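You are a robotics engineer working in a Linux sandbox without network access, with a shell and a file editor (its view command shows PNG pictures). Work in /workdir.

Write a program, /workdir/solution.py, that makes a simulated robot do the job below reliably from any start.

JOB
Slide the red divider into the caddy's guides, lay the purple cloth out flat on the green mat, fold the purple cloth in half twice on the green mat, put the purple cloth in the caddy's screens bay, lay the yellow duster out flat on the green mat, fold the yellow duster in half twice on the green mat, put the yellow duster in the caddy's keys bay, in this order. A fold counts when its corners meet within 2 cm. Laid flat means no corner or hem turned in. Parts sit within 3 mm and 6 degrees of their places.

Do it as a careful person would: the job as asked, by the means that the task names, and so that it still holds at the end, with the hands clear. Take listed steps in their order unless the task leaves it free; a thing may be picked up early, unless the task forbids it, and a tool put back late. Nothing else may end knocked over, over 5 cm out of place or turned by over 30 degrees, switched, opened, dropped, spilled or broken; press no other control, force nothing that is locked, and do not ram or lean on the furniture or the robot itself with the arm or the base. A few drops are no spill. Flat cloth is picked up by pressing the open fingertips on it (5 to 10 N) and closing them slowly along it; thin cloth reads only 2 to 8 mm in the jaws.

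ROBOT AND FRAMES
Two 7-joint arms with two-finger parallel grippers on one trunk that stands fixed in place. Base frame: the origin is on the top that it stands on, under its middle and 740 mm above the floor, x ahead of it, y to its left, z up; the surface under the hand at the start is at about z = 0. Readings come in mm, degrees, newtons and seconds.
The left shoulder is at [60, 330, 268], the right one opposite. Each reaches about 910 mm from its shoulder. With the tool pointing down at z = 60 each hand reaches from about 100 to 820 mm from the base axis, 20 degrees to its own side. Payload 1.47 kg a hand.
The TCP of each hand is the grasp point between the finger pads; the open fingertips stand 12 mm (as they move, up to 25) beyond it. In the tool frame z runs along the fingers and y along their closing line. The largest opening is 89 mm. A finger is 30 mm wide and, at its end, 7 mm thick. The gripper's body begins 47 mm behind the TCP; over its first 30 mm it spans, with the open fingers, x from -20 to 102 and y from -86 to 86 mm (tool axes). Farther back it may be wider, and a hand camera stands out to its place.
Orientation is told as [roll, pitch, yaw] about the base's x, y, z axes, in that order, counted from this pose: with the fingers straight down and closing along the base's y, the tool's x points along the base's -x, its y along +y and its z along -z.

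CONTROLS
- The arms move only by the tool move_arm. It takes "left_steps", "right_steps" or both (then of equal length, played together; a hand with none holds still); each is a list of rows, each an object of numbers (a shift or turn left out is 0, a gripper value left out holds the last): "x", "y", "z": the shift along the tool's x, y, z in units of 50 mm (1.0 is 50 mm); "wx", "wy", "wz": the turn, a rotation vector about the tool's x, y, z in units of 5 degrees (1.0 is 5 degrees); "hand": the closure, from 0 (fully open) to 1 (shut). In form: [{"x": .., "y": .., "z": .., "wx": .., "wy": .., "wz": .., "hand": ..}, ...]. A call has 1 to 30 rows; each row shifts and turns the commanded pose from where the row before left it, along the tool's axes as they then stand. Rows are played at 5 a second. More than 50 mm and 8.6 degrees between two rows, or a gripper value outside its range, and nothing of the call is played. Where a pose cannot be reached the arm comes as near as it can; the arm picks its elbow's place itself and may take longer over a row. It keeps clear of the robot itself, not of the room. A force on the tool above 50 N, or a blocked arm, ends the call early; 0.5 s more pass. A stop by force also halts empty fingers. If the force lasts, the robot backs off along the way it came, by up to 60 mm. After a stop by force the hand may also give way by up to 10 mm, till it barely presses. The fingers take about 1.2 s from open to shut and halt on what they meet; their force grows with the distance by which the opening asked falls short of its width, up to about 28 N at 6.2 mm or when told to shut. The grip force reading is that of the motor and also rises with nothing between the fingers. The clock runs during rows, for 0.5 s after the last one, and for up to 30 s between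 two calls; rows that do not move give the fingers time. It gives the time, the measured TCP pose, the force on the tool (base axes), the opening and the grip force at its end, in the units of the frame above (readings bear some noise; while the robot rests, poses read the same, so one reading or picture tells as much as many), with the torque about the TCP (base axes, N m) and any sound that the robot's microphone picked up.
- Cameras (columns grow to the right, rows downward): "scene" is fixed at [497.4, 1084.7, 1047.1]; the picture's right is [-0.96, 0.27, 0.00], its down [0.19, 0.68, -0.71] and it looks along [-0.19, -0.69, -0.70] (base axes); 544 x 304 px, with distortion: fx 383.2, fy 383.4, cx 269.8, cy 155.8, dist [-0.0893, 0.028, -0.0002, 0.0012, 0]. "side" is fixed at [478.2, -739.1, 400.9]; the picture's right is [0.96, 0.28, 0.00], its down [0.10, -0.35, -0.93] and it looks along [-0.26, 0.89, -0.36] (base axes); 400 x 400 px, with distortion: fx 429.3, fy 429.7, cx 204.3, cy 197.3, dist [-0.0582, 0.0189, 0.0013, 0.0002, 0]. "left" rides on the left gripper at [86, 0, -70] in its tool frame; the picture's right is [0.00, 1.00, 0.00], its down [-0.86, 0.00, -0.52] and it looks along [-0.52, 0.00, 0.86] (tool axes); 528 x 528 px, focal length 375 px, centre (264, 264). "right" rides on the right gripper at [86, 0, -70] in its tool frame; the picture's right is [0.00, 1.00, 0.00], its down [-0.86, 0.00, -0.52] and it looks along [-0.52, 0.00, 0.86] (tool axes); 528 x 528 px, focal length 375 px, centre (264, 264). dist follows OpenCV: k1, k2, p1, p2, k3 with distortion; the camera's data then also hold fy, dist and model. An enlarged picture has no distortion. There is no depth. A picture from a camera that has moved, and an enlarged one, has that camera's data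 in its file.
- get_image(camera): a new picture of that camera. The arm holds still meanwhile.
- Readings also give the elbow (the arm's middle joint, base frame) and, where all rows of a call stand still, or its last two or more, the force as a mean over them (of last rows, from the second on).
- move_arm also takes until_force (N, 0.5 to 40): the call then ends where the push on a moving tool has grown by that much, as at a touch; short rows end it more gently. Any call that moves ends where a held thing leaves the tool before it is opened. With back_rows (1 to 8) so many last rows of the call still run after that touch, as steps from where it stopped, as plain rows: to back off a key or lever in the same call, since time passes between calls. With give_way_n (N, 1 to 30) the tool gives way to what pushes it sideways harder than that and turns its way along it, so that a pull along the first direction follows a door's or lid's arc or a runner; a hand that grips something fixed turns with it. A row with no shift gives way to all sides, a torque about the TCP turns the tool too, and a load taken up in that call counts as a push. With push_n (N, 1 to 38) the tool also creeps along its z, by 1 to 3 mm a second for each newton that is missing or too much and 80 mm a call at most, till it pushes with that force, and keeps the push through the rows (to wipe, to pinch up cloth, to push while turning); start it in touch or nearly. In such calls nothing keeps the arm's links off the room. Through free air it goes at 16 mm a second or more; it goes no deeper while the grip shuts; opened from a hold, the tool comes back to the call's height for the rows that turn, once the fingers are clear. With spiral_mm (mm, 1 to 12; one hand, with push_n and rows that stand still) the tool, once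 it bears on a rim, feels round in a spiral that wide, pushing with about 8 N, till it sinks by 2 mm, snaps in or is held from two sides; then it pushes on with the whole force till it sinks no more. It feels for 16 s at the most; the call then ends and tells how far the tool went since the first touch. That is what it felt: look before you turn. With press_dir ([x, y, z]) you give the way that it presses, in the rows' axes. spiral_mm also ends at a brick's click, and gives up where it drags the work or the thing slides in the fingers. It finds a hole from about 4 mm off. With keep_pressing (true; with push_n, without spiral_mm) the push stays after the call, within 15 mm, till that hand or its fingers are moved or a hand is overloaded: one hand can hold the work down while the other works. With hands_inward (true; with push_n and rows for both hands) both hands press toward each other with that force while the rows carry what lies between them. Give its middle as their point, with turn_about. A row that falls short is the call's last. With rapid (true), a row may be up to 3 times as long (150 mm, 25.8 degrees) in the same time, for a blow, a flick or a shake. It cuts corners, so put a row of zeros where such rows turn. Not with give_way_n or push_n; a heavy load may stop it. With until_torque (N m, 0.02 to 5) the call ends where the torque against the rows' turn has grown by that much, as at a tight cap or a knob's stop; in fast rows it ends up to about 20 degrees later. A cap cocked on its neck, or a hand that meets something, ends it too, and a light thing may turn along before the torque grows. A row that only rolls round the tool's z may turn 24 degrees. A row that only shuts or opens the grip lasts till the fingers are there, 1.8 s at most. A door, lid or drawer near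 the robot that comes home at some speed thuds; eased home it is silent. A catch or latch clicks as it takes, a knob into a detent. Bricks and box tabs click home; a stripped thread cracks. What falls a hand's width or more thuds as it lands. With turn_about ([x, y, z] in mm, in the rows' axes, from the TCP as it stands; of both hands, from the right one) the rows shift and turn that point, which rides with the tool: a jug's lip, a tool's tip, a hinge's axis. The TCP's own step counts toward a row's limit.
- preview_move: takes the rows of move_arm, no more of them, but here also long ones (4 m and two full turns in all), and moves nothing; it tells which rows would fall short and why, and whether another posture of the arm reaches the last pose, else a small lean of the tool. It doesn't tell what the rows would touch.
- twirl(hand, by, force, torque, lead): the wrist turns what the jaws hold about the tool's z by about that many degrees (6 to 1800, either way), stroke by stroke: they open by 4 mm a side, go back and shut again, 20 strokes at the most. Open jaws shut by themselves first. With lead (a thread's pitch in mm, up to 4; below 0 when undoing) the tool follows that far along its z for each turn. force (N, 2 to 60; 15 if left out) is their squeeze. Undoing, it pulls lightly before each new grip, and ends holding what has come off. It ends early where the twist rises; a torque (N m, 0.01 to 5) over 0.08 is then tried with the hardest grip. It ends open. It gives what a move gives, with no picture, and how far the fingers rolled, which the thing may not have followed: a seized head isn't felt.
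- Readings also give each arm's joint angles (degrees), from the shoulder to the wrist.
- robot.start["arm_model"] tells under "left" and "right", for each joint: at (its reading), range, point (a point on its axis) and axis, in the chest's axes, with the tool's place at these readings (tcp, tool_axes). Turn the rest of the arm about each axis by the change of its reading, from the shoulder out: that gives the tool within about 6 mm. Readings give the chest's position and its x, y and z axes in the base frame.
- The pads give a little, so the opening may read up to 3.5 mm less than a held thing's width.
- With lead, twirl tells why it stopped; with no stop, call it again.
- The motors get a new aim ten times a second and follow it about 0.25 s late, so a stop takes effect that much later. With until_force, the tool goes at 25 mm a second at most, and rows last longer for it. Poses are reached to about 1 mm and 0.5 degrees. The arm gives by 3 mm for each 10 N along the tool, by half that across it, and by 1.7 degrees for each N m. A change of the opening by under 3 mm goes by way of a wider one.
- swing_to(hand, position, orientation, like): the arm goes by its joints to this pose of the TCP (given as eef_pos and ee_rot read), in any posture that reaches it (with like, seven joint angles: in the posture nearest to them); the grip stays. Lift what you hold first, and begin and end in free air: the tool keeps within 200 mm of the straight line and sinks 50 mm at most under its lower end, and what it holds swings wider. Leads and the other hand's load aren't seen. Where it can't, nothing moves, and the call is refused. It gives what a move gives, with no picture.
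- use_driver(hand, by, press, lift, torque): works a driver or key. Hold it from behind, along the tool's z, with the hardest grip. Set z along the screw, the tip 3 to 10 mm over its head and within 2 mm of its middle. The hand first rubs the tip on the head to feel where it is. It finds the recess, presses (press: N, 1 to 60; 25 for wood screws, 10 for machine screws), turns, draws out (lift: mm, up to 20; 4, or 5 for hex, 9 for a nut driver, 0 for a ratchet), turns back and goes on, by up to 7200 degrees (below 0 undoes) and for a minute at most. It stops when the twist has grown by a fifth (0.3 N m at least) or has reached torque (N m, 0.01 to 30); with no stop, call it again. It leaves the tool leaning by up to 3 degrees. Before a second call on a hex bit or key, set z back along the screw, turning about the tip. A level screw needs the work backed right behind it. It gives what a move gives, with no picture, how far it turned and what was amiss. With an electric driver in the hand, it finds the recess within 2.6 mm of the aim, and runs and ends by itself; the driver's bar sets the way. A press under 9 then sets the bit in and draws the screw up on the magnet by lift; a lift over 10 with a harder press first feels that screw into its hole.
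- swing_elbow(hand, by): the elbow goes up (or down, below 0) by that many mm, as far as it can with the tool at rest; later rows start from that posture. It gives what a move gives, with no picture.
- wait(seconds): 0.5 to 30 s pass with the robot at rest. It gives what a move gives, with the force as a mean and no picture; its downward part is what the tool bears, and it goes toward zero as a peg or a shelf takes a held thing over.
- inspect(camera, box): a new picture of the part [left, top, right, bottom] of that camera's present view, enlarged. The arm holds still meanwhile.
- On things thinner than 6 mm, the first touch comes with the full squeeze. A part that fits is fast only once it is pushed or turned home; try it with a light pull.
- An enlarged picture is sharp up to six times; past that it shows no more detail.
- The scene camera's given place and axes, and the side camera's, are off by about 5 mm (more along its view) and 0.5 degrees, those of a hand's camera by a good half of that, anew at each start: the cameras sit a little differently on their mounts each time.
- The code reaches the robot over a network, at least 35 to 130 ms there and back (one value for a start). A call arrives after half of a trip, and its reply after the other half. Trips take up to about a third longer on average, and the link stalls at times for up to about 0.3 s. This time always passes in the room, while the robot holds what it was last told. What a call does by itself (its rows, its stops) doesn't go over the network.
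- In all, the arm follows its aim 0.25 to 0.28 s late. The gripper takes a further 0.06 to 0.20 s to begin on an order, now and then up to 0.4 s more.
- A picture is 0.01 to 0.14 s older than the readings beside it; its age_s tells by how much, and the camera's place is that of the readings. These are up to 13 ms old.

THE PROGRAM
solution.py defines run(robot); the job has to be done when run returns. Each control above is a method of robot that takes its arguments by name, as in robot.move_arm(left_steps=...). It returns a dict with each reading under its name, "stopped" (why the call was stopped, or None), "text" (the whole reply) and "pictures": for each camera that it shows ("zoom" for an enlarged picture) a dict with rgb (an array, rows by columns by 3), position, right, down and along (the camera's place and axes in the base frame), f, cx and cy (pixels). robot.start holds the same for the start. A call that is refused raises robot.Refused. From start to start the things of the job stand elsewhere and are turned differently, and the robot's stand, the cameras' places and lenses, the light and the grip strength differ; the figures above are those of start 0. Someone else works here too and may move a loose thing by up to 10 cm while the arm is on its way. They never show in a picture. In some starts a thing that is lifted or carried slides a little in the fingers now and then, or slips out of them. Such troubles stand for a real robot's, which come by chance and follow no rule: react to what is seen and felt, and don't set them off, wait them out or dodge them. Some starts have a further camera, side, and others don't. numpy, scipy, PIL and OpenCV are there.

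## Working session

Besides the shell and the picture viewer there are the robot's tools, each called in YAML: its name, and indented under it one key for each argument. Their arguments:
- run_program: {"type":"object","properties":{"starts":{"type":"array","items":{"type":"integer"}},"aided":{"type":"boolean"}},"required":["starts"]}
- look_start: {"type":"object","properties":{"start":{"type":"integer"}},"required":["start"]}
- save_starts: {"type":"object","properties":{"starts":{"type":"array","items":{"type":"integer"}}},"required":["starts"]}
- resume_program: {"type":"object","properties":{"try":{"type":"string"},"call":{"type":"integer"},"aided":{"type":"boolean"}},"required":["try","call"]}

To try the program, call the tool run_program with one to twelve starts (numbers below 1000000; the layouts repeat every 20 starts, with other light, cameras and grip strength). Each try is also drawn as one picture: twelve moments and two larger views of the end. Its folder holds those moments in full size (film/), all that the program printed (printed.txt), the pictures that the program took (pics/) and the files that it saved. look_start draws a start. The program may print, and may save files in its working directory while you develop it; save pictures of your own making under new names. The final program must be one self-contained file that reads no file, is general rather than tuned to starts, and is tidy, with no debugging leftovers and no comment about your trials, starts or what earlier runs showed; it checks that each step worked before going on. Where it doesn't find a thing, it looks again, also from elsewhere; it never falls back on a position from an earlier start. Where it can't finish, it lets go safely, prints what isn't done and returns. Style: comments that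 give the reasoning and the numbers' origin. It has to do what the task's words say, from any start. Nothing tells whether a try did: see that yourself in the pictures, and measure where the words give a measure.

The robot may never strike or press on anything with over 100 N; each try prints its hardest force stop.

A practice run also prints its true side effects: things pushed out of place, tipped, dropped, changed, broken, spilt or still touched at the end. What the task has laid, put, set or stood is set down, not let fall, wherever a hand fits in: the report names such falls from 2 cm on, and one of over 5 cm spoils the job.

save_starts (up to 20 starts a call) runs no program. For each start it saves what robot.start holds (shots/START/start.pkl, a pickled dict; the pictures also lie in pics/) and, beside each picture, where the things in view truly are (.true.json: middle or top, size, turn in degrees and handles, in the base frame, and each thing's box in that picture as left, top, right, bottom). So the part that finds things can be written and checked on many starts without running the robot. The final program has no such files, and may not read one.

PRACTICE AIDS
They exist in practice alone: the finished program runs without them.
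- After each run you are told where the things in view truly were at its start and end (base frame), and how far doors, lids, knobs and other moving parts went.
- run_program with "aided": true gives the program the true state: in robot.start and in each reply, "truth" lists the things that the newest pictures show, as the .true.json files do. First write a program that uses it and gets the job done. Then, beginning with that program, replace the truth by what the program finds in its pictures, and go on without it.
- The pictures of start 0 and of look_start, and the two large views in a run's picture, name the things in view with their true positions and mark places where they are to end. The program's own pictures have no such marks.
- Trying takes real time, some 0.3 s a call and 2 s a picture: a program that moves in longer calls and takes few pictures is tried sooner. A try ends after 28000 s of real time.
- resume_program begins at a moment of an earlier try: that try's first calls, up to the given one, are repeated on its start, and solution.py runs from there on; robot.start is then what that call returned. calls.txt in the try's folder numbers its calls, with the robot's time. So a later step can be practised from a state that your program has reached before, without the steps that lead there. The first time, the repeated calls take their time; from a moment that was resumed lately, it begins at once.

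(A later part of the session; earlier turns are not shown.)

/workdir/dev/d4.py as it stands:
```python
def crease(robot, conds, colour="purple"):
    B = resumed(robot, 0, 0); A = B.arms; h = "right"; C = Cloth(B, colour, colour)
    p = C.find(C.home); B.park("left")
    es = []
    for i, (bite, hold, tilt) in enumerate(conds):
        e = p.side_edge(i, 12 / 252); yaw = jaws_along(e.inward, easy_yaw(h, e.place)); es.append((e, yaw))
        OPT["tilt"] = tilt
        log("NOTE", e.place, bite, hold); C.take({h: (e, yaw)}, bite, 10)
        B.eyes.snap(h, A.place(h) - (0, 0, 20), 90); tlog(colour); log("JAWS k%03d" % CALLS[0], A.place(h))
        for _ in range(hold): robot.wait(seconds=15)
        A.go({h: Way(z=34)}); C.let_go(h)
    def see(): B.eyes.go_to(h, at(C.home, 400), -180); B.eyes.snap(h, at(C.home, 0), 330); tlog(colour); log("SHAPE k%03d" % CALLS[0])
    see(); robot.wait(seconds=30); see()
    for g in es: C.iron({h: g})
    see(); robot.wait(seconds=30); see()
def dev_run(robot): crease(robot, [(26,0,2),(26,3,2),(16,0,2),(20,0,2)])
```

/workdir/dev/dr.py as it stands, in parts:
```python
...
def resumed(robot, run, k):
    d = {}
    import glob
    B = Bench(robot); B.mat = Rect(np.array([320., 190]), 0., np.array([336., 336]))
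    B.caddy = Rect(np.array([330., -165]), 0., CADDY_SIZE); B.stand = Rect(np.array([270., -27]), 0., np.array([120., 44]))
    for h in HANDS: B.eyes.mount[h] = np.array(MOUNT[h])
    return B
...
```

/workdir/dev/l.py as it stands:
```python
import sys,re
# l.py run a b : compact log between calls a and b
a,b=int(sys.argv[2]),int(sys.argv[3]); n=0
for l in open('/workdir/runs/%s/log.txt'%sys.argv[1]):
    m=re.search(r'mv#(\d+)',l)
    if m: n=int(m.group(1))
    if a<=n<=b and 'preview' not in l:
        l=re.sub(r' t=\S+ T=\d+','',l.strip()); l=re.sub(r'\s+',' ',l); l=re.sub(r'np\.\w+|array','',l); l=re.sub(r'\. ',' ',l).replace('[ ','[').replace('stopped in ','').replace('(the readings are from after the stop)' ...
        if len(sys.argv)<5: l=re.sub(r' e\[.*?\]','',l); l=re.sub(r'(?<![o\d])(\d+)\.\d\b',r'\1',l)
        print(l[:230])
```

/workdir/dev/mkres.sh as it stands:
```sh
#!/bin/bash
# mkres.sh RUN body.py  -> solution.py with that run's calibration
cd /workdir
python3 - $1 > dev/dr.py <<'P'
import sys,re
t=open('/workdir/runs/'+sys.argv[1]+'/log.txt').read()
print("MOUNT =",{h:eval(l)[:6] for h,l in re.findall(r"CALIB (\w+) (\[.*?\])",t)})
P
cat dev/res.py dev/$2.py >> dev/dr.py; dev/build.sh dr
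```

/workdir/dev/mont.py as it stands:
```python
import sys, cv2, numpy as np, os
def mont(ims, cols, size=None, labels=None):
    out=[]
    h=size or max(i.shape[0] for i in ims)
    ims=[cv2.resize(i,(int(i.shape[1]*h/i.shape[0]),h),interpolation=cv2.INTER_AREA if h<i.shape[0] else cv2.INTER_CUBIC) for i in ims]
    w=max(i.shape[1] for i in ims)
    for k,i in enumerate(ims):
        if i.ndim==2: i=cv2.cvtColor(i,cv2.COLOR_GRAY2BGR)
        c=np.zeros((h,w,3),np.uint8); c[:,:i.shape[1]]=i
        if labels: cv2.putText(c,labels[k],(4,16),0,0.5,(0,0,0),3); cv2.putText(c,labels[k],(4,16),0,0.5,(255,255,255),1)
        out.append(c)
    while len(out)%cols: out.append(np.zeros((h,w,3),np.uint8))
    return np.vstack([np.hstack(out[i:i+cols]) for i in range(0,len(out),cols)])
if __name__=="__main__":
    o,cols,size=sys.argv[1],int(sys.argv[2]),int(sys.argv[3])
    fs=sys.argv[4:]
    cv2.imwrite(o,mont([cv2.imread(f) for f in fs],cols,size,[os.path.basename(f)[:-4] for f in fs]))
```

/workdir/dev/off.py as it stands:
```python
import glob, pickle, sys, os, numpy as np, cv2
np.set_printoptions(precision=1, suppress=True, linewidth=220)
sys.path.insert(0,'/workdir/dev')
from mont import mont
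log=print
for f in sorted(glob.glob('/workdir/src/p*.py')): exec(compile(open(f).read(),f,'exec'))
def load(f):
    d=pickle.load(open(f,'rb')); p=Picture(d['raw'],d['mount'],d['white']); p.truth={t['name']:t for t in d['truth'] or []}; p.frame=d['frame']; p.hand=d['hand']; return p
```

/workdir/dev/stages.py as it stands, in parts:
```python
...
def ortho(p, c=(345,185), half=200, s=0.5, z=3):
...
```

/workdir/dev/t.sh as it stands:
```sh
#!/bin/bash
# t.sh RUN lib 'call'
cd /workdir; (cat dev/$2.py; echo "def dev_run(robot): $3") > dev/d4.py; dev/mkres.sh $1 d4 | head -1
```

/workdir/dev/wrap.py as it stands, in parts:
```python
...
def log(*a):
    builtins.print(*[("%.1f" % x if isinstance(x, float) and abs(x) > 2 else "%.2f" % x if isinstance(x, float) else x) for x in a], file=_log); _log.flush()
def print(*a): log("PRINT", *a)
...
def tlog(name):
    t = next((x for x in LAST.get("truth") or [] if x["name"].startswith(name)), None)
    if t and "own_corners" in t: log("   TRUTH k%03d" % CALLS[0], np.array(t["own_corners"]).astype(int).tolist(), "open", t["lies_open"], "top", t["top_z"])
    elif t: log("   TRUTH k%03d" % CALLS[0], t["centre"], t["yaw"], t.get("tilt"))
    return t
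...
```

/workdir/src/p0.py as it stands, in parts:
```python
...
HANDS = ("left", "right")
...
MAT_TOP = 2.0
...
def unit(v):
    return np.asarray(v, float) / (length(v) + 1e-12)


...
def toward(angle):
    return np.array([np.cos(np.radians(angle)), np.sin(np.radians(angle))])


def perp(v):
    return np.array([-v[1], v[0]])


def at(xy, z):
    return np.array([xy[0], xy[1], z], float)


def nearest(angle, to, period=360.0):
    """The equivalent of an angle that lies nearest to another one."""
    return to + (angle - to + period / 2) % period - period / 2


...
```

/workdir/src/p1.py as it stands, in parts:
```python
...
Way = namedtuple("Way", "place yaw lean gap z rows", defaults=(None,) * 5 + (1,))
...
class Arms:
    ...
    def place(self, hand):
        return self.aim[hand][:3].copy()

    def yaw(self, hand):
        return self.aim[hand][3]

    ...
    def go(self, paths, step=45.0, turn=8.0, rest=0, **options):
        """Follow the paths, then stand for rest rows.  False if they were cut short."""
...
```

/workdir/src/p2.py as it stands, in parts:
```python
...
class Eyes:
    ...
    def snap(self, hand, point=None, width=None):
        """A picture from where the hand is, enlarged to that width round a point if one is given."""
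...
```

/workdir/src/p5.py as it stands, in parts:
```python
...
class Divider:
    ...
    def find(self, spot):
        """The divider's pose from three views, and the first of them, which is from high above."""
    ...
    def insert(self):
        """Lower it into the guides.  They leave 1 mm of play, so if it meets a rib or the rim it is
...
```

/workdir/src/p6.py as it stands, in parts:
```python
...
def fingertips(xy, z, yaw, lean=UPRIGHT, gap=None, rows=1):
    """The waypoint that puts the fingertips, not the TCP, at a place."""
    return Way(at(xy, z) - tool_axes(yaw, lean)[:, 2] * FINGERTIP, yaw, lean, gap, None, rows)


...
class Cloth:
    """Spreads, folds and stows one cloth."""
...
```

```bash
cd /workdir && cat > dev/sh.py <<'E'
# flat quadrilateral: shear and turn vs F1 offsets
import sys,glob,re,numpy as np
for run in sys.argv[1:]:
  for d in sorted(glob.glob('/workdir/runs/%s_*'%run),key=lambda d:int(d.split('start')[1])):
    order=None;out='';c=None;o=''
    for l in open(d+'/log.txt'):
        m=re.match(r"\s*TRUTH (k\d+) (\[\[.*\]\])",l)
        if m: c=np.array(eval(m.group(2)))
        if l.startswith('OPT'): o=l.strip()[4:]
        if l.startswith('FLAT'):
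            r=c[:,:2]-c[:,:2].mean(0)
            order=[int(np.argmax(r@v)) for v in ((1,1),(-1,1),(-1,-1),(1,-1))]; p=c[order][:,:2]
            u=p[0]-p[1]+p[3]-p[2]; v=p[0]-p[3]+p[1]-p[2]
            a=np.degrees(np.arctan2(u[1],u[0])); b=np.degrees(np.arctan2(v[1],v[0]))-90
            out=d.split('/')[-1][:3]+'.'+d.split('start')[1]+' [%s] x-axis %.1f y-axis %.1f shear %.1f sides %s'%(o,a,b,a-b,np.linalg.norm(p-np.roll(p,-1,0),axis=1).round())
        elif order and l.startswith('FOLD1'):
            p=c[order]; print(out,'F1 '+' '.join('%d,%d,%d'%(*(p[a]-p[b])[:2],p[a][2]) for a,b in ((1,0),(2,3))))
E
python3 dev/sh.py 048 051; ls runs | tail -30 | tr '\n' ' '
```

```text
048.0 [0 25.0] x-axis 0.9 y-axis -0.1 shear 1.0 sides [252. 254. 255. 244.] F1 2,-13,20 3,38,6
048.0 [70 30.0] x-axis -0.9 y-axis -0.1 shear -0.8 sides [255. 255. 250. 253.] F1 0,1,4 -1,1,4
048.1 [35 25.0] x-axis 0.9 y-axis -0.8 shear 1.7 sides [250. 255. 249. 245.] F1 0,0,17 0,-4,9
048.1 [0 34.0] x-axis -0.5 y-axis -0.5 shear 0.0 sides [251. 252. 249. 248.] F1 -5,21,9 8,0,15
048.2 [70 25.0] x-axis 2.5 y-axis 0.3 shear 2.1 sides [248. 257. 241. 252.] F1 0,-2,4 -2,-2,16
048.2 [35 34.0] x-axis 1.5 y-axis 1.2 shear 0.2 sides [257. 258. 248. 253.] F1 -4,22,4 -3,11,3
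048.3 [0 30.0] x-axis 0.3 y-axis -0.3 shear 0.7 sides [255. 254. 252. 251.] F1 0,0,16 0,-1,4
048.4 [35 30.0] x-axis -0.1 y-axis 0.3 shear -0.5 sides [253. 246. 246. 249.] F1 -1,0,12 0,7,8
048.4 [0 28.0] x-axis 0.9 y-axis 0.3 shear 0.6 sides [258. 257. 251. 253.] F1 1,1,3 -2,1,6
048.5 [70 30.0] x-axis 2.4 y-axis 1.4 shear 1.1 sides [254. 250. 238. 255.] F1 -1,-2,3 3,3,11
048.6 [0 34.0] x-axis 0.9 y-axis -0.3 shear 1.3 sides [251. 254. 250. 254.] F1 3,-3,14 0,-4,4
048.6 [70 28.0] x-axis -0.1 y-axis 0.7 shear -0.8 sides [251. 258. 251. 249.] F1 10,3,5 29,-4,6
048.8 [70 34.0] x-axis 1.7 y-axis 0.7 shear 1.0 sides [253. 256. 251. 249.] F1 -2,-4,3 1,-5,7
048.8 [35 25.0] x-axis 1.0 y-axis 1.2 shear -0.1 sides [253. 237. 253. 254.] F1 -1,-8,6 2,6,12
048.9 [0 28.0] x-axis 0.3 y-axis 0.8 shear -0.5 sides [249. 253. 252. 250.] F1 0,-1,20 -1,1,7
048.9 [70 25.0] x-axis 0.2 y-axis 1.1 shear -0.9 sides [253. 254. 251. 254.] F1 1,3,3 -1,2,7
048.10 [35 28.0] x-axis 1.7 y-axis -0.6 shear 2.2 sides [239. 252. 242. 252.] F1 -3,-10,3 12,-5,32
048.10 [0 30.0] x-axis -0.8 y-axis 0.6 shear -1.4 sides [253. 256. 246. 251.] F1 7,9,3 -1,6,3
051.8 [105 26.0 0 0] x-axis 0.5 y-axis 0.8 shear -0.3 sides [258. 255. 245. 249.] F1 -1,19,3 1,15,11
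051.8 [100 26.0 1 1] x-axis -4.2 y-axis -0.2 shear -3.9 sides [243. 254. 239. 251.] F1 3,5,3 16,8,19
051.9 [70 21.0 1 0] x-axis 2.5 y-axis 3.3 shear -0.8 sides [248. 252. 249. 244.] F1 4,-2,5 5,2,20
051.9 [115 26.0 0 1] x-axis -2.4 y-axis 0.1 shear -2.5 sides [253. 254. 250. 251.] F1 0,2,11 11,6,16
051.10 [90 21.0 0 0] x-axis 0.3 y-axis -0.3 shear 0.7 sides [255. 248. 248. 245.] F1 -1,-1,3 -1,1,8
051.10 [85 21.0 1 0] x-axis -1.1 y-axis 1.1 shear -2.1 sides [240. 244. 241. 245.] F1 13,8,18 -21,10,6
051.11 [105 21.0 1 0] x-axis -1.5 y-axis -0.7 shear -0.8 sides [245. 254. 249. 241.] F1 0,7,3 -2,3,15
051.11 [100 21.0 0 1] x-axis -0.7 y-axis -1.0 shear 0.3 sides [247. 251. 246. 245.] F1 5,-4,14 11,-2,19
051.12 [70 26.0 0 0] x-axis -0.4 y-axis 1.2 shear -1.6 sides [245. 250. 238. 255.] F1 1,0,6 14,6,20
051.12 [115 21.0 1 1] x-axis 1.4 y-axis 0.3 shear 1.1 sides [250. 247. 241. 249.] F1 5,-5,10 9,0,15
051.13 [90 26.0 1 0] x-axis 1.7 y-axis 2.2 shear -0.4 sides [256. 255. 237. 245.] F1 1,2,3 1,0,14
051.13 [85 26.0 0 1] x-axis -1.2 y-axis 1.0 shear -2.1 sides [239. 253. 254. 229.] F1 17,-30,3 1,15,5
051.14 [105 26.0 0 0] x-axis 2.6 y-axis 1.4 shear 1.3 sides [255. 254. 245. 253.] F1 0,-6,3 8,-8,4
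051.14 [100 26.0 1 0] x-axis -0.1 y-axis 1.5 shear -1.6 sides [248. 249. 239. 254.] F1 2,-2,14 10,8,18
051.15 [70 21.0 1 0] x-axis 3.4 y-axis 1.8 shear 1.5 sides [250. 252. 244. 253.] F1 0,-14,4 -9,-15,12
051.15 [115 26.0 0 1] x-axis -0.1 y-axis 1.7 shear -1.8 sides [250. 251. 245. 252.] F1 1,5,3 6,9,16
051.16 [90 21.0 0 0] x-axis -0.6 y-axis -0.1 shear -0.4 sides [256. 253. 251. 242.] F1 1,4,7 2,3,20
051.16 [85 21.0 1 1] x-axis 0.5 y-axis 1.0 shear -0.6 sides [245. 251. 254. 251.] F1 3,-3,5 -1,2,11
051.18 [70 26.0 0 0] x-axis 1.6 y-axis 1.6 shear 0.0 sides [254. 254. 242. 254.] F1 1,1,3 3,5,14
051.18 [115 21.0 1 0] x-axis 2.4 y-axis 1.5 shear 0.9 sides [246. 246. 239. 252.] F1 5,-12,17 13,1,20
051.19 [90 26.0 1 0] x-axis 3.6 y-axis 1.6 shear 2.0 sides [253. 254. 244. 253.] F1 -1,-4,3 0,-4,12
051.19 [85 26.0 0 1] x-axis 0.3 y-axis -1.3 shear 1.6 sides [249. 249. 252. 252.] F1 2,-10,6 4,-3,8
048_start5 048_start6 048_start7 048_start8 048_start9 049_start8 050_start10 050_start11 050_start12 050_start13 050_start14 050_start15 050_start16 050_start17 050_start18 050_start19 050_start8 050_start9 051_start10 051_start11 051_start12 051_start13 051_start14 051_start15 051_start16 051_start17 051_start18 051_start19 051_start8 051_start9 
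```

```bash
cd /workdir && cat dev/at.py | head -40; cat dev/stages.py | head -30; python3 dev/at.py 051 "FLAT|FOLD1" 1.0 8 140 2>&1 | tail -1
```

```text
# at.py RUNNO MARK scale cols half [back]: the SHAPE picture before each MARK line
import sys; sys.path.insert(0,'/workdir/dev')
from stages import *
ims=[];L=[]
for d in sorted(glob.glob('/workdir/runs/%s_*'%sys.argv[1]),key=lambda d:int(d.split('start')[1])):
    ks=[]
    for l in open(d+'/log.txt'):
        m=re.match(r"SHAPE (k\d+) .*corners (\[\[.*?\]\])",l)
        if m: ks.append((m.group(1),np.mean(eval(m.group(2)),0)))
        if re.match(sys.argv[2],l):
            for b in eval(sys.argv[6]) if len(sys.argv)>6 else [1]:
                k,c=ks[-b]; ims.append(ortho(load(d+'/'+k+'.pkl'),c,float(sys.argv[5]),float(sys.argv[3]),6)); L.append(d.split('start')[1]+' '+k)
cv2.imwrite('/workdir/tmp/m.png',mont(ims,int(sys.argv[4]),None,L))
exec(open('/workdir/dev/off.py').read())
import re
def ortho(p, c=(345,185), half=200, s=0.5, z=3):
    n=int(2*half*s); u=(np.arange(n)+.5)/s-half
    Y,X=np.meshgrid(c[1]-u,c[0]-u)
    uv=p.pixels(np.dstack([X,Y,np.full_like(X,z)])).astype(np.float32)-.5
    im=cv2.remap(np.ascontiguousarray(p.raw["rgb"][:,:,::-1]),uv[...,0],uv[...,1],cv2.INTER_LINEAR)
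    im=cv2.convertScaleAbs(im,alpha=min(1.8,235/np.percentile(im,99)))
    for t in p.truth.values():
        for i,k in enumerate(t.get("own_corners",[])):
            u,v=int((c[1]-k[1]+half)*s),int((c[0]-k[0]+half)*s)
            cv2.circle(im,(u,v),2,(0,0,255),-1); cv2.putText(im,"%d"%i,(u+3,v),0,0.35,(255,255,255),1)
    return im
if __name__=="__main__":
    s=float(sys.argv[1]); cols=int(sys.argv[2]); ims=[];L=[]
    for d in sys.argv[3:]:
        d,_,sl=d.partition(':')
        txt=open(d+'/log.txt').read()
        ks=re.findall(r"SHAPE (k\d+)",txt) or re.findall(r"TRUTH (k\d+).*\nSHAPE",txt)
        if sl: ks=eval("ks[%s]"%sl)
        for k in ks:
            p=load(d+'/'+k+'.pkl'); c=p.place[:2] if abs(p.place[1]-185)>150 else (345,185)
            ims.append(ortho(p,c,s=s)); L.append(d.split('start')[1]+' '+k)
        while len(ims)%cols and not os.environ.get('PACK'): ims.append(ims[0]*0); L.append('')
    cv2.imwrite('/workdir/tmp/m.png',mont(ims,cols,None,L))
```

```bash
cd /workdir && cat > dev/at.py <<'E'
# at.py RUNNO[:starts] MARK scale cols half [back] [colour index]: the SHAPE picture before each MARK line
import sys; sys.path.insert(0,'/workdir/dev')
from stages import *
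ims=[];L=[]
run,_,sel=sys.argv[1].partition(':')
for d in sorted(glob.glob('/workdir/runs/%s_*'%run),key=lambda d:int(d.split('start')[1])):
    ks=[];n=d.split('start')[1];j=0
    for l in open(d+'/log.txt'):
        m=re.match(r"SHAPE (k\d+) .*corners (\[\[.*?\]\])",l)
        if m: ks.append((m.group(1),np.mean(eval(m.group(2)),0)))
        if l.strip()=='DONE' or l.startswith('DONE spread'): j+=1
        if re.match(sys.argv[2],l) and (not sel or n in sel.split(',') or n+'py'[min(j,1)] in sel.split(',') or sel=='py'[min(j,1)]):
            for b in eval(sys.argv[6]) if len(sys.argv)>6 else [1]:
                k,c=ks[-b]; ims.append(ortho(load(d+'/'+k+'.pkl'),c,float(sys.argv[5]),float(sys.argv[3]),6)); L.append(n+' '+k)
cv2.imwrite('/workdir/tmp/m.png',mont(ims,int(sys.argv[4]),None,L))
E
python3 dev/at.py 051:8p,14p,15p "FLAT|FOLD1" 1.3 6 145
```

```text
(no output)
```

View /workdir/tmp/m.png

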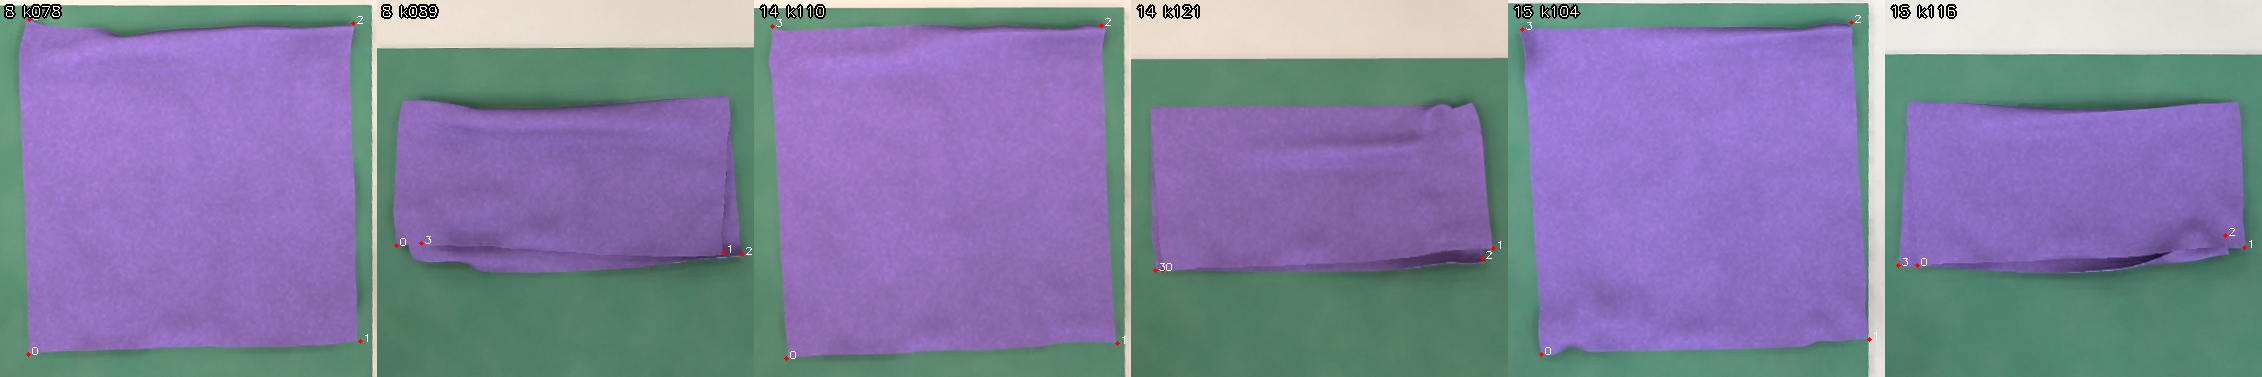

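```bash
cd /workdir && python3 dev/l.py 051_start8 150 178 | cut -c1-260; python3 dev/l.py 051_start8 79 90 | cut -c1-260; cat dev/unf.py; python3 dev/unf.py 051
```

```text
mv#150 12 l [393 308 320 -89 0 0] F[-0 0 0] o1.8 r [391 21 319 -270 0 0] F[-0 0 1 ] o2.0
mv#151 9 l [393 329 318 -89 0 0] F[-0 -1 -0] o1.8 r [391 3 320 -270 0 0] F[-0 1 0] o2.0 {'until_force': 2} STOP row 9 (left hand): the force on the tool changed by as much as was asked; the commanded pose now lies on the row's lin
SPAN 321 1.80 2.00
mv#152 21 l [291 346 36 -90 -0 -0] F[-0 -1 -0] o1.8 r [291 32 35 -269 0 -0] F[-0 -0 2] o2.0
mv#153 5 r [292 33 109 -269 0 -0] F[-0 -0 0] o14.2
mv#154 20 r [365 70 305 -127 -11 -15] F[-0 0 0] o88.8
TRUTH k155 [[432, 189, 7], [292, 355, 12], [368, 157, 4], [294, 27, 3]] open 0.51 top 28
SHAPE k155
NOTE part
mv#156 23 r [406 189 40 -269 -1 -0] F[0 -0 0] o49.9
mv#157 3 r [403 189 33 -269 -1 -0] F[0 -0 0] o49.9
mv#158 15 r [386 189 17 -269 -1 -0] F[-1 0 0] o86.3 {'push_n': 4}
mv#159 5 r [362 189 14 -269 -1 -0] F[3 -0 2] o87.0 {'push_n': 4}
mv#160 2 r [361 190 97 -269 -1 -0] F[0 -0 -0] o86.2
mv#161 20 r [363 70 304 -127 -11 -15] F[-0 -0 -0] o88.9
TRUTH k162 [[395, 177, 8], [292, 355, 12], [333, 169, 11], [301, 34, 3]] open 0.43 top 41
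SHAPE k162
TRAIL (Edge(place=([391, 188]), inward=([-0, -0])), (-248.72988479459855), 1)
mv#163 21 r [382 187 40 -248 2 0] F[-0 0 -0] o33.7
mv#164 3 r [383 186 32 -248 2 0] F[0 -0 0] o33.7
mv#165 11 r [376 183 28 -248 1 0] F[0 -2 9] o12.9 {'push_n': 10}
mv#166 4 r [371 180 28 -248 1 0] F[2 -0 3] o1.7 {'push_n': 6}
mv#167 3 r [365 179 35 -248 1 0] F[0 -0 0] o1.7
TAKE 26 {'right': 1}
mv#168 12 l [349 256 319 -90 -0 -0] F[0 0 0 ] o1.8 r [351 75 320 -269 0 -0] F[-0 0 0] o1.7
mv#169 27 l [349 265 319 -90 -0 -0] F[0 -0 0] o1.8 r [351 68 320 -269 0 -0] F[0 0 -0] o1.7 {'until_force': 2} STOP row 5 (left hand): the force on the tool changed by as much as was asked; the commanded pose now lies on the row's 
SPAN 192 1.80 1.70
mv#170 19 l [351 264 320 -184 0 0] F[0 -0 0] o1.8 r [350 69 319 -269 -0 0] F[0 0 -0] o1.7
mv#171 25 l [351 278 320 -184 0 0] F[0 -2 0 ] o1.8 r [349 57 320 -269 -0 0] F[0 2 0 ] o1.7 {'until_force': 2} STOP row 7 (right hand): the force on the tool changed by as much as was asked; the commanded pose now lies on the row's
SPAN 215 1.80 1.70
mv#172 20 l [460 274 34 -184 0 -0] F[0 0 0] o1.8 r [461 58 34 -269 0 0] F[0 1 -0] o1.7
mv#173 5 l [460 275 109 -184 -0 -0] F[-0 -1 -0] o14.0 r [461 57 108 -270 0 0] F[-0 0 -0] o13.6
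mv#174 17 r [349 -140 259 -146 0 0] F[-0 0 0] o13.6
mv#175 9 l [292 166 334 -180 -19 -0] F[-0 0 0] o88.7
TRUTH k176 [[472, 45, 9], [474, 285, 3], [225, 310, 3], [223, 75, 3]] open 0.97 top 19
SHAPE k176 cover 1.01 corners [[216, 56], [468, 45], [480, 301], [226, 310]] sides [251 255 254 254] missing [11 0 13 0] crooked [5 3 11 1]
NOTE sm
LACKS [7 1 1 1 1 1 2 0 2 3 3 2 0 1 12 2 1 2 1 1 2 2 0 1 0 0 0 1.]
IRON
mv#177 12 l [462 244 43 -182 0 -1] F[0 0 -0] o4.2
mv#178 3 l [461 245 32 -182 -0 -1] F[-0 0 -0] o4.2
mv#79 21 l [344 269 40 -87 -0 0] F[-0 -0 -0] o40.2 r [348 56 41 -268 0 0] F[0 -0 0] o39.6
mv#80 3 l [343 268 32 -88 -0 0] F[0 0 0] o40.2 r [349 58 32 -268 0 0] F[-0 -0 0] o39.6
mv#81 12 l [345 268 28 -88 -0 -0 ] F[-2 0 7] o32.6 r [351 58 28 -268 -0 0] F[-1 -1 6] o32.1 {'push_n': 8} STOP row 8 (left hand): the held thing left the tool
mv#82 5 l [345 268 28 -87 -0 -0 ] F[-0 -0 6] o2.0 r [351 59 28 -268 -0 0] F[0 -0 5] o2.0 {'push_n': 6}
mv#83 3 l [345 268 37 -87 -0 -0 ] F[0 -0 0] o2.0 r [351 58 36 -268 -0 0] F[1 -0 -0] o2.0
TAKE 32 {'left': 2, 'right': 2}
mv#84 9 l [343 268 151 -87 -0 -0 ] F[-1 -0 -0] o2.0 r [350 59 151 -268 -0 0] F[0 0 -0] o2.0
mv#85 12 l [452 297 30 -89 35 0] F[0 0 0] o2.0 r [454 86 30 -269 35 0] F[-0 -0 0] o2.0
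mv#86 5 l [479 296 109 -89 34 -0 ] F[-0 0 -0] o14.1 r [479 83 108 -269 35 0] F[-0 0 -1] o13.9
mv#87 18 r [349 -140 262 -146 0 -0] F[1 0 0] o13.9
mv#88 16 l [334 192 335 -179 -19 -0] F[-0 -0 0] o88.8
TRUTH k089 [[337, 322, 3], [331, 71, 11], [330, 56, 13], [338, 303, 3]] open 0.51 top 19
SHAPE k089 cover 0.51 corners [[313, 324], [322, 56], [449, 67], [438, 322]] sides [267 127 255 125] missing [20 6 0 2] crooked [9 0 7 8]
FOLD1
NEAT [-0 1 3 15] 20 9
mv#90 11 l [370 73 43 -174 0 -2 ] F[0 -0 -0] o43.3
import sys; sys.path.insert(0,'/workdir/dev')
from stages import *
ims=[];L=[]
for d in sorted(glob.glob('/workdir/runs/%s_*'%sys.argv[1]),key=lambda d:int(d.split('start')[1])):
    on=False
    for l in open(d+'/log.txt'):
        if l.startswith('DRAG'): on=True
        m=re.match(r"SHAPE (k\d+) cover",l)
        if m and on:
            on=False; ims.append(ortho(load(d+'/'+m.group(1)+'.pkl'),(355,168),150,0.75,3)); L.append(d.split('start')[1]+' '+m.group(1))
o=np.argsort([i[...,2].mean()>i[...,0].mean() for i in ims],kind='stable')
cv2.imwrite('/workdir/tmp/m.png',mont([ims[i] for i in o],8,None,[L[i] for i in o]))
```

View /workdir/tmp/m.png

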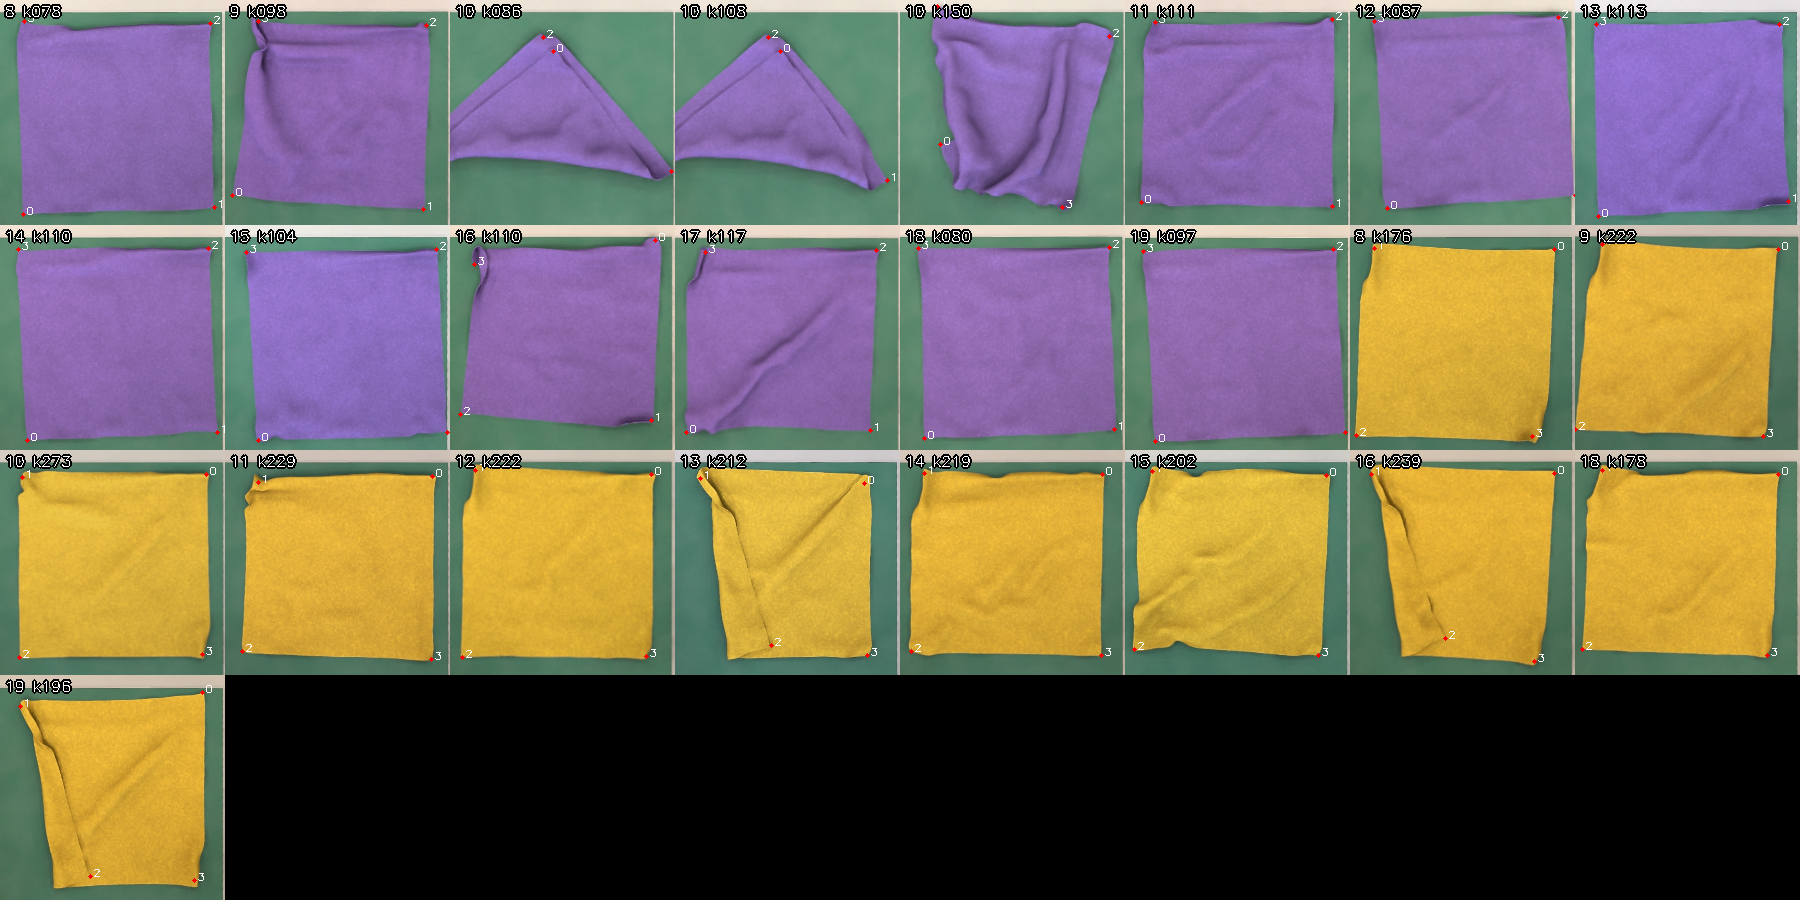

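```bash
cd /workdir && cp -r src old/src7 && cat dev/pics.py dev/show.sh dev/last.sh | head -40; cat > dev/rl.py <<'E'
def peek(B, h, C, w=110):
    B.eyes.snap(h, B.arms.place(h) - (0, 0, 22), w); tlog(C.colour)
def try_release(robot, force, gap, drift, colour="yellow"):
    B = resumed(robot, 0, 0); A = B.arms; C = Cloth(B, colour, colour)
    peek(B, "left", C); peek(B, "right", C)
    outs = {h: toward(nearest(A.yaw(h) + 90, 45 * (h == "left"), 180)) for h in HANDS}
    A.go({h: Way(z=30) for h in HANDS})
    A.go({h: [Way(rows=5)] + [Way(A.place(h)[:2] + outs[h] * g * drift, gap=g) for g in np.linspace(6, gap, 6)] for h in HANDS}, push_n=force, rest=2)
    peek(B, "left", C); peek(B, "right", C)
    A.go({h: Way(z=100) for h in HANDS}, step=15)
    C.find(C.home)
E
dev/t.sh 051_start8 rl 'try_release(robot, 3, 34, 0.5)'
```

```text
# pics.py n cols size RUN...: the last n pictures of tries
import sys,glob; sys.path.insert(0,'/workdir/dev')
from mont import *
fs=[f for r in sys.argv[4:] for f in sorted(glob.glob('/workdir/runs/%s*/pics/*.png'%r))[-int(sys.argv[1]):]]
ims=[cv2.imread(f) for f in fs]; ims=[cv2.convertScaleAbs(i,alpha=min(1.8,235/np.percentile(i,99))) for i in ims]
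cv2.imwrite('/workdir/tmp/m.png',mont(ims,int(sys.argv[2]),int(sys.argv[3]),[f[14:17]+' '+os.path.basename(f)[:-4] for f in fs]))
cd /workdir; d=$(ls -d runs/* | tail -1); grep -v "mv#" $d/log.txt | cut -c1-250; python3 dev/kp.py $1 ${2:-300} $d $(ls $d | grep '^k' | tail -$1 | cut -c1-4)
#!/bin/bash
# usage: last.sh cols size  -> montage of the newest run's pictures
d=$(ls -d /workdir/runs/* | sort | tail -1); echo $d
python3 /workdir/dev/mont.py /workdir/tmp/m.png ${1:-4} ${2:-400} $(ls $d/pics/*.png | grep -v /000_)
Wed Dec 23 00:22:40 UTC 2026Exception ignored on flushing sys.stdout:
BrokenPipeError: [Errno 32] Broken pipe
```

resume_program:
  try: "051_start8"
  call: 172
  aided: true

```text
start 8: the program ran to its end; ended at 393 s after 12 calls; force stops 0; side effects: none; picture: runs/052_start8/film.png
truly, at the start (base frame, mm): red divider middle [296.0, -26.0, 34.0], turned -5.0 degrees; purple cloth middle [249.0, 497.0, 20.0], its own corners [[263.0, 506.0, 1.0], [242.0, 410.0, 1.0], [243.0, 420.0, 2.0], [193.0, 580.0, 1.0]], 21% lying open; green mat top [320.0, 190.0, 2.0], turned 90.0 degrees; caddy's screens bay top [240.0, -165.0, 4.0], turned -90.0 degrees; yellow duster middle [456.0, 494.0, 20.0], its own corners [[497.0, 484.0, 1.0], [463.0, 382.0, 1.0], [393.0, 466.0, 38.0], [493.0, 584.0, 1.0]], 28% lying open; caddy's keys bay top [420.0, -165.0, 4.0], turned -90.0 degrees; divider stand middle [296.0, -26.0, 11.0], turned -5.0 degrees; cleaning caddy middle [330.0, -165.0, 23.0], turned -90.0 degrees
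truly, at the end (base frame, mm): red divider middle [330.0, -165.0, 33.0], turned 90.0 degrees; purple cloth middle [246.0, -159.0, 8.0], its own corners [[204.0, -86.0, 5.0], [184.0, -108.0, 8.0], [183.0, -104.0, 13.0], [178.0, -104.0, 5.0]], 26% lying open; green mat top [320.0, 190.0, 2.0], turned 90.0 degrees; caddy's screens bay top [240.0, -165.0, 4.0], turned -90.0 degrees; yellow duster middle [349.0, 177.0, 3.0], its own corners [[472.0, 46.0, 9.0], [472.0, 283.0, 3.0], [225.0, 310.0, 3.0], [223.0, 75.0, 3.0]], 97% lying open; caddy's keys bay top [420.0, -165.0, 4.0], turned -90.0 degrees; cleaning caddy middle [330.0, -165.0, 23.0], turned -90.0 degrees; divider stand middle [296.0, -26.0, 11.0], turned -4.0 degrees; lead plug middle [260.0, -408.0, 7.0], turned 0.0 degrees; lead plug middle [296.0, -428.0, 7.0], turned 0.0 degrees; lead plug middle [188.0, -398.0, 7.0], turned 0.0 degrees; lead plug middle [224.0, -448.0, 7.0], turned 0.0 degrees
```

```bash
cd /workdir; python3 dev/l.py 052_start8 0 20 | cut -c1-220; python3 dev/pics.py 5 5 380 052
```

```text
TRUTH k003 [[461, 45, 21], [471, 274, 11], [225, 310, 3], [223, 75, 3]] open 0.95 top 22
TRUTH k004 [[461, 45, 21], [471, 274, 11], [225, 310, 3], [223, 75, 3]] open 0.95 top 22
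mv#5 1 l [461 275 30 -184 0 -0] F[0 -0 1] o2.1 r [461 58 30 -269 0 0] F[0 0 -0] o1.5
mv#6 13 l [461 291 28 -184 -0 -0 ] F[-0 -1 2] o34.2 r [476 59 27 -269 0 0] F[-2 -0 3] o34.1 {'push_n': 3}
TRUTH k007 [[473, 46, 9], [472, 283, 3], [225, 310, 3], [223, 75, 3]] open 0.97 top 19
TRUTH k008 [[473, 46, 9], [472, 283, 3], [225, 310, 3], [223, 75, 3]] open 0.97 top 19
mv#9 5 l [460 292 98 -184 -0 -0] F[-0 -0 -1 ] o34.1 r [477 57 99 -269 -0 0] F[-0 0 -0] o33.7
mv#10 17 r [349 -140 259 -146 0 -0] F[0 -0 -0] o33.7
mv#11 10 l [289 167 333 -180 -19 0 ] F[-0 0 0] o88.8
TRUTH k012 [[472, 46, 9], [472, 283, 3], [225, 310, 3], [223, 75, 3]] open 0.97 top 19
SHAPE k012 cover 1.01 corners [[217, 56], [469, 45], [480, 300], [226, 310]] sides [252 255 254 254] missing [11 0 12 0] crooked [5 2 12 1]
END real 1114
```

View /workdir/tmp/m.png

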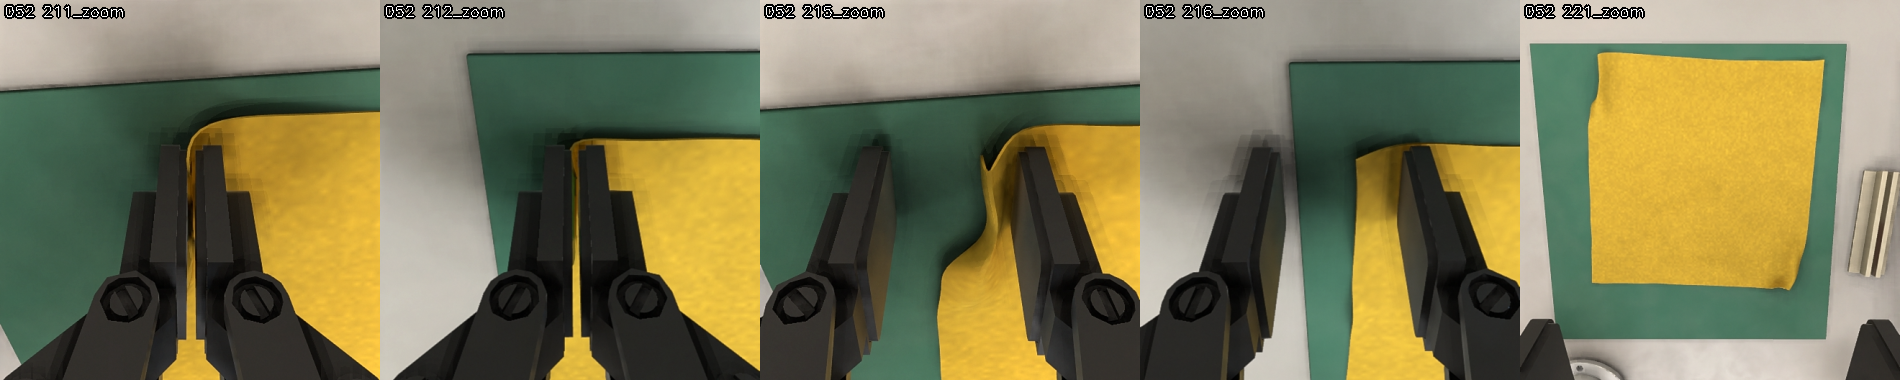

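```bash
cd /workdir && cat > tmp/g.py <<'E'
import sys; sys.path.insert(0,'/workdir/dev')
from stages import *
ims=[];L=[]
for d in sys.argv[1:]:
    d='/workdir/runs/'+d
    for l in open(d+'/log.txt'):
        m=re.match(r"SHAPE (k\d+)",l)
        if m: k=m.group(1)
        m=re.match(r"(DRAG|TRAIL).*place=array\(\[(.*?)\]\), inward=array\(\[(.*?)\]\)",l)
        if m:
            c=np.array(eval(m.group(2))); n=unit(np.array(eval(m.group(3)))); s=2; h=75; c0=c+20*n
            im=ortho(load(d+'/'+k+'.pkl'),c0,h,s,3)
            for a in (-15,26):
                pts=np.array([c+n*u+perp(n)*v for u,v in ((a,-15),(a+7,-15),(a+7,15),(a,15))])
                cv2.polylines(im,[np.int32(np.c_[c0[1]-pts[:,1]+h,c0[0]-pts[:,0]+h]*s)],True,(0,0,0),1)
            ims.append(im); L.append(k)
cv2.imwrite('/workdir/tmp/m.png',mont(ims,6,None,L))
E
python3 tmp/g.py 051_start14 051_start19
```

```text
(no output)
```

View /workdir/tmp/m.png

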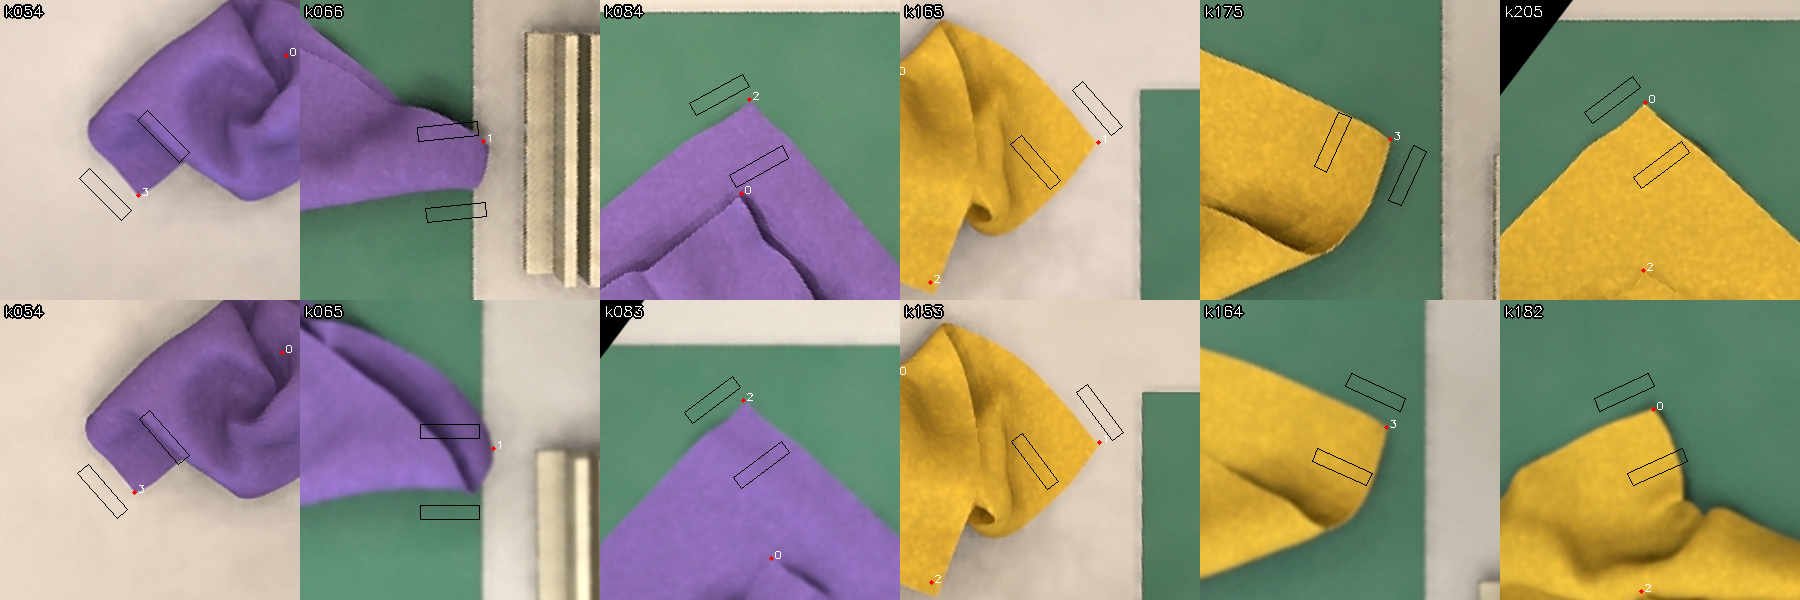

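```bash
cd /workdir && cat >> dev/rl.py <<'E'
def try_z(robot, height, inward, gap, tilt, force, colour="yellow"):
    B = resumed(robot, 0, 0); A = B.arms; C = Cloth(B, colour, colour)
    outs = {h: toward(nearest(A.yaw(h) + 90, 45 * (h == "left"), 180)) for h in HANDS}
    spot = {h: A.place(h)[:2] for h in HANDS}
    A.go({h: [Way(z=31), Way(gap=gap), fingertips(spot[h] - outs[h] * gap / 2, MAT_TOP + height, A.yaw(h), outs[h] * tilt, rows=3),
              fingertips(spot[h] - outs[h] * (gap / 2 + inward), MAT_TOP + height - 2, A.yaw(h), outs[h] * tilt, rows=4)] for h in HANDS})
    peek(B, "left", C, 80); peek(B, "right", C, 80)
    A.go({h: [Way(rows=6)] + [Way(A.place(h)[:2] + outs[h] * (g - gap) / 2, gap=g, lean=outs[h] * tilt * (gap / g) ** 2) for g in np.arange(gap + 4, 50, 4)] for h in HANDS}, push_n=force, rest=2)
    peek(B, "left", C, 80); peek(B, "right", C, 80)
    A.go({h: Way(z=100) for h in HANDS}, step=15)
    C.find(C.home)
E
dev/t.sh 051_start8 rl 'try_z(robot, 9, 9, 10, -4, 5)' 2>/dev/null
```

```text
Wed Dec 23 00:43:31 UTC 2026
```

resume_program:
  try: "051_start8"
  call: 172
  aided: true

```text
start 8: the program ran to its end; ended at 396 s after 12 calls; force stops 0; side effects: none; picture: runs/053_start8/film.png
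truly, at the start (base frame, mm): red divider middle [296.0, -26.0, 34.0], turned -5.0 degrees; purple cloth middle [249.0, 497.0, 20.0], its own corners [[263.0, 506.0, 1.0], [242.0, 410.0, 1.0], [243.0, 420.0, 2.0], [193.0, 580.0, 1.0]], 21% lying open; green mat top [320.0, 190.0, 2.0], turned 90.0 degrees; caddy's screens bay top [240.0, -165.0, 4.0], turned -90.0 degrees; yellow duster middle [456.0, 494.0, 20.0], its own corners [[497.0, 484.0, 1.0], [463.0, 382.0, 1.0], [393.0, 466.0, 38.0], [493.0, 584.0, 1.0]], 28% lying open; caddy's keys bay top [420.0, -165.0, 4.0], turned -90.0 degrees; divider stand middle [296.0, -26.0, 11.0], turned -5.0 degrees; cleaning caddy middle [330.0, -165.0, 23.0], turned -90.0 degrees
truly, at the end (base frame, mm): red divider middle [330.0, -165.0, 33.0], turned 90.0 degrees; purple cloth middle [246.0, -159.0, 8.0], its own corners [[204.0, -86.0, 5.0], [184.0, -108.0, 8.0], [183.0, -104.0, 13.0], [178.0, -104.0, 5.0]], 26% lying open; green mat top [320.0, 190.0, 2.0], turned 90.0 degrees; caddy's screens bay top [240.0, -165.0, 4.0], turned -90.0 degrees; yellow duster middle [348.0, 177.0, 3.0], its own corners [[465.0, 46.0, 13.0], [473.0, 280.0, 3.0], [225.0, 310.0, 3.0], [223.0, 75.0, 3.0]], 97% lying open; caddy's keys bay top [420.0, -165.0, 4.0], turned -90.0 degrees; cleaning caddy middle [330.0, -165.0, 23.0], turned -90.0 degrees; divider stand middle [296.0, -26.0, 11.0], turned -4.0 degrees; lead plug middle [260.0, -408.0, 7.0], turned 0.0 degrees; lead plug middle [296.0, -428.0, 7.0], turned 0.0 degrees; lead plug middle [188.0, -398.0, 7.0], turned 0.0 degrees; lead plug middle [224.0, -448.0, 7.0], turned 0.0 degrees
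```

```bash
cd /workdir; python3 dev/l.py 053_start8 0 20 | cut -c1-220; python3 dev/pics.py 5 5 380 053
```

```text
mv#3 9 l [459 258 35 -184 -0 -3] F[0 0 0] o10.1 r [445 57 34 -270 -4 0 ] F[-1 0 0] o9.6
TRUTH k004 [[442, 49, 21], [468, 263, 18], [225, 310, 3], [223, 75, 3]] open 0.94 top 29
TRUTH k005 [[442, 49, 21], [468, 263, 18], [225, 310, 3], [223, 75, 3]] open 0.94 top 29
mv#6 17 l [461 276 26 -184 -0 -0] F[-0 -0 5] o46.5 r [464 57 26 -270 -0 0 ] F[-0 -1 5] o46.1 {'push_n': 5}
TRUTH k007 [[462, 45, 14], [473, 280, 4], [225, 310, 3], [223, 75, 3]] open 0.96 top 19
TRUTH k008 [[462, 45, 14], [473, 280, 4], [225, 310, 3], [223, 75, 3]] open 0.96 top 19
mv#9 5 l [460 277 97 -184 -0 -0] F[0 0 1] o46.5 r [463 57 96 -270 -0 -0] F[-0 -0 -0] o45.7
mv#10 17 r [349 -141 257 -146 0 -0] F[-1 0 -0] o45.7
mv#11 9 l [293 166 331 -180 -19 0] F[-0 0 0] o88.3
TRUTH k012 [[465, 46, 13], [473, 280, 3], [225, 310, 3], [223, 75, 3]] open 0.97 top 19
SHAPE k012 cover 1.00 corners [[226, 310], [216, 56], [468, 45], [480, 300]] sides [254 252 255 254 ] missing [0 11 1 15] crooked [1 4 1 15]
END real 30
```

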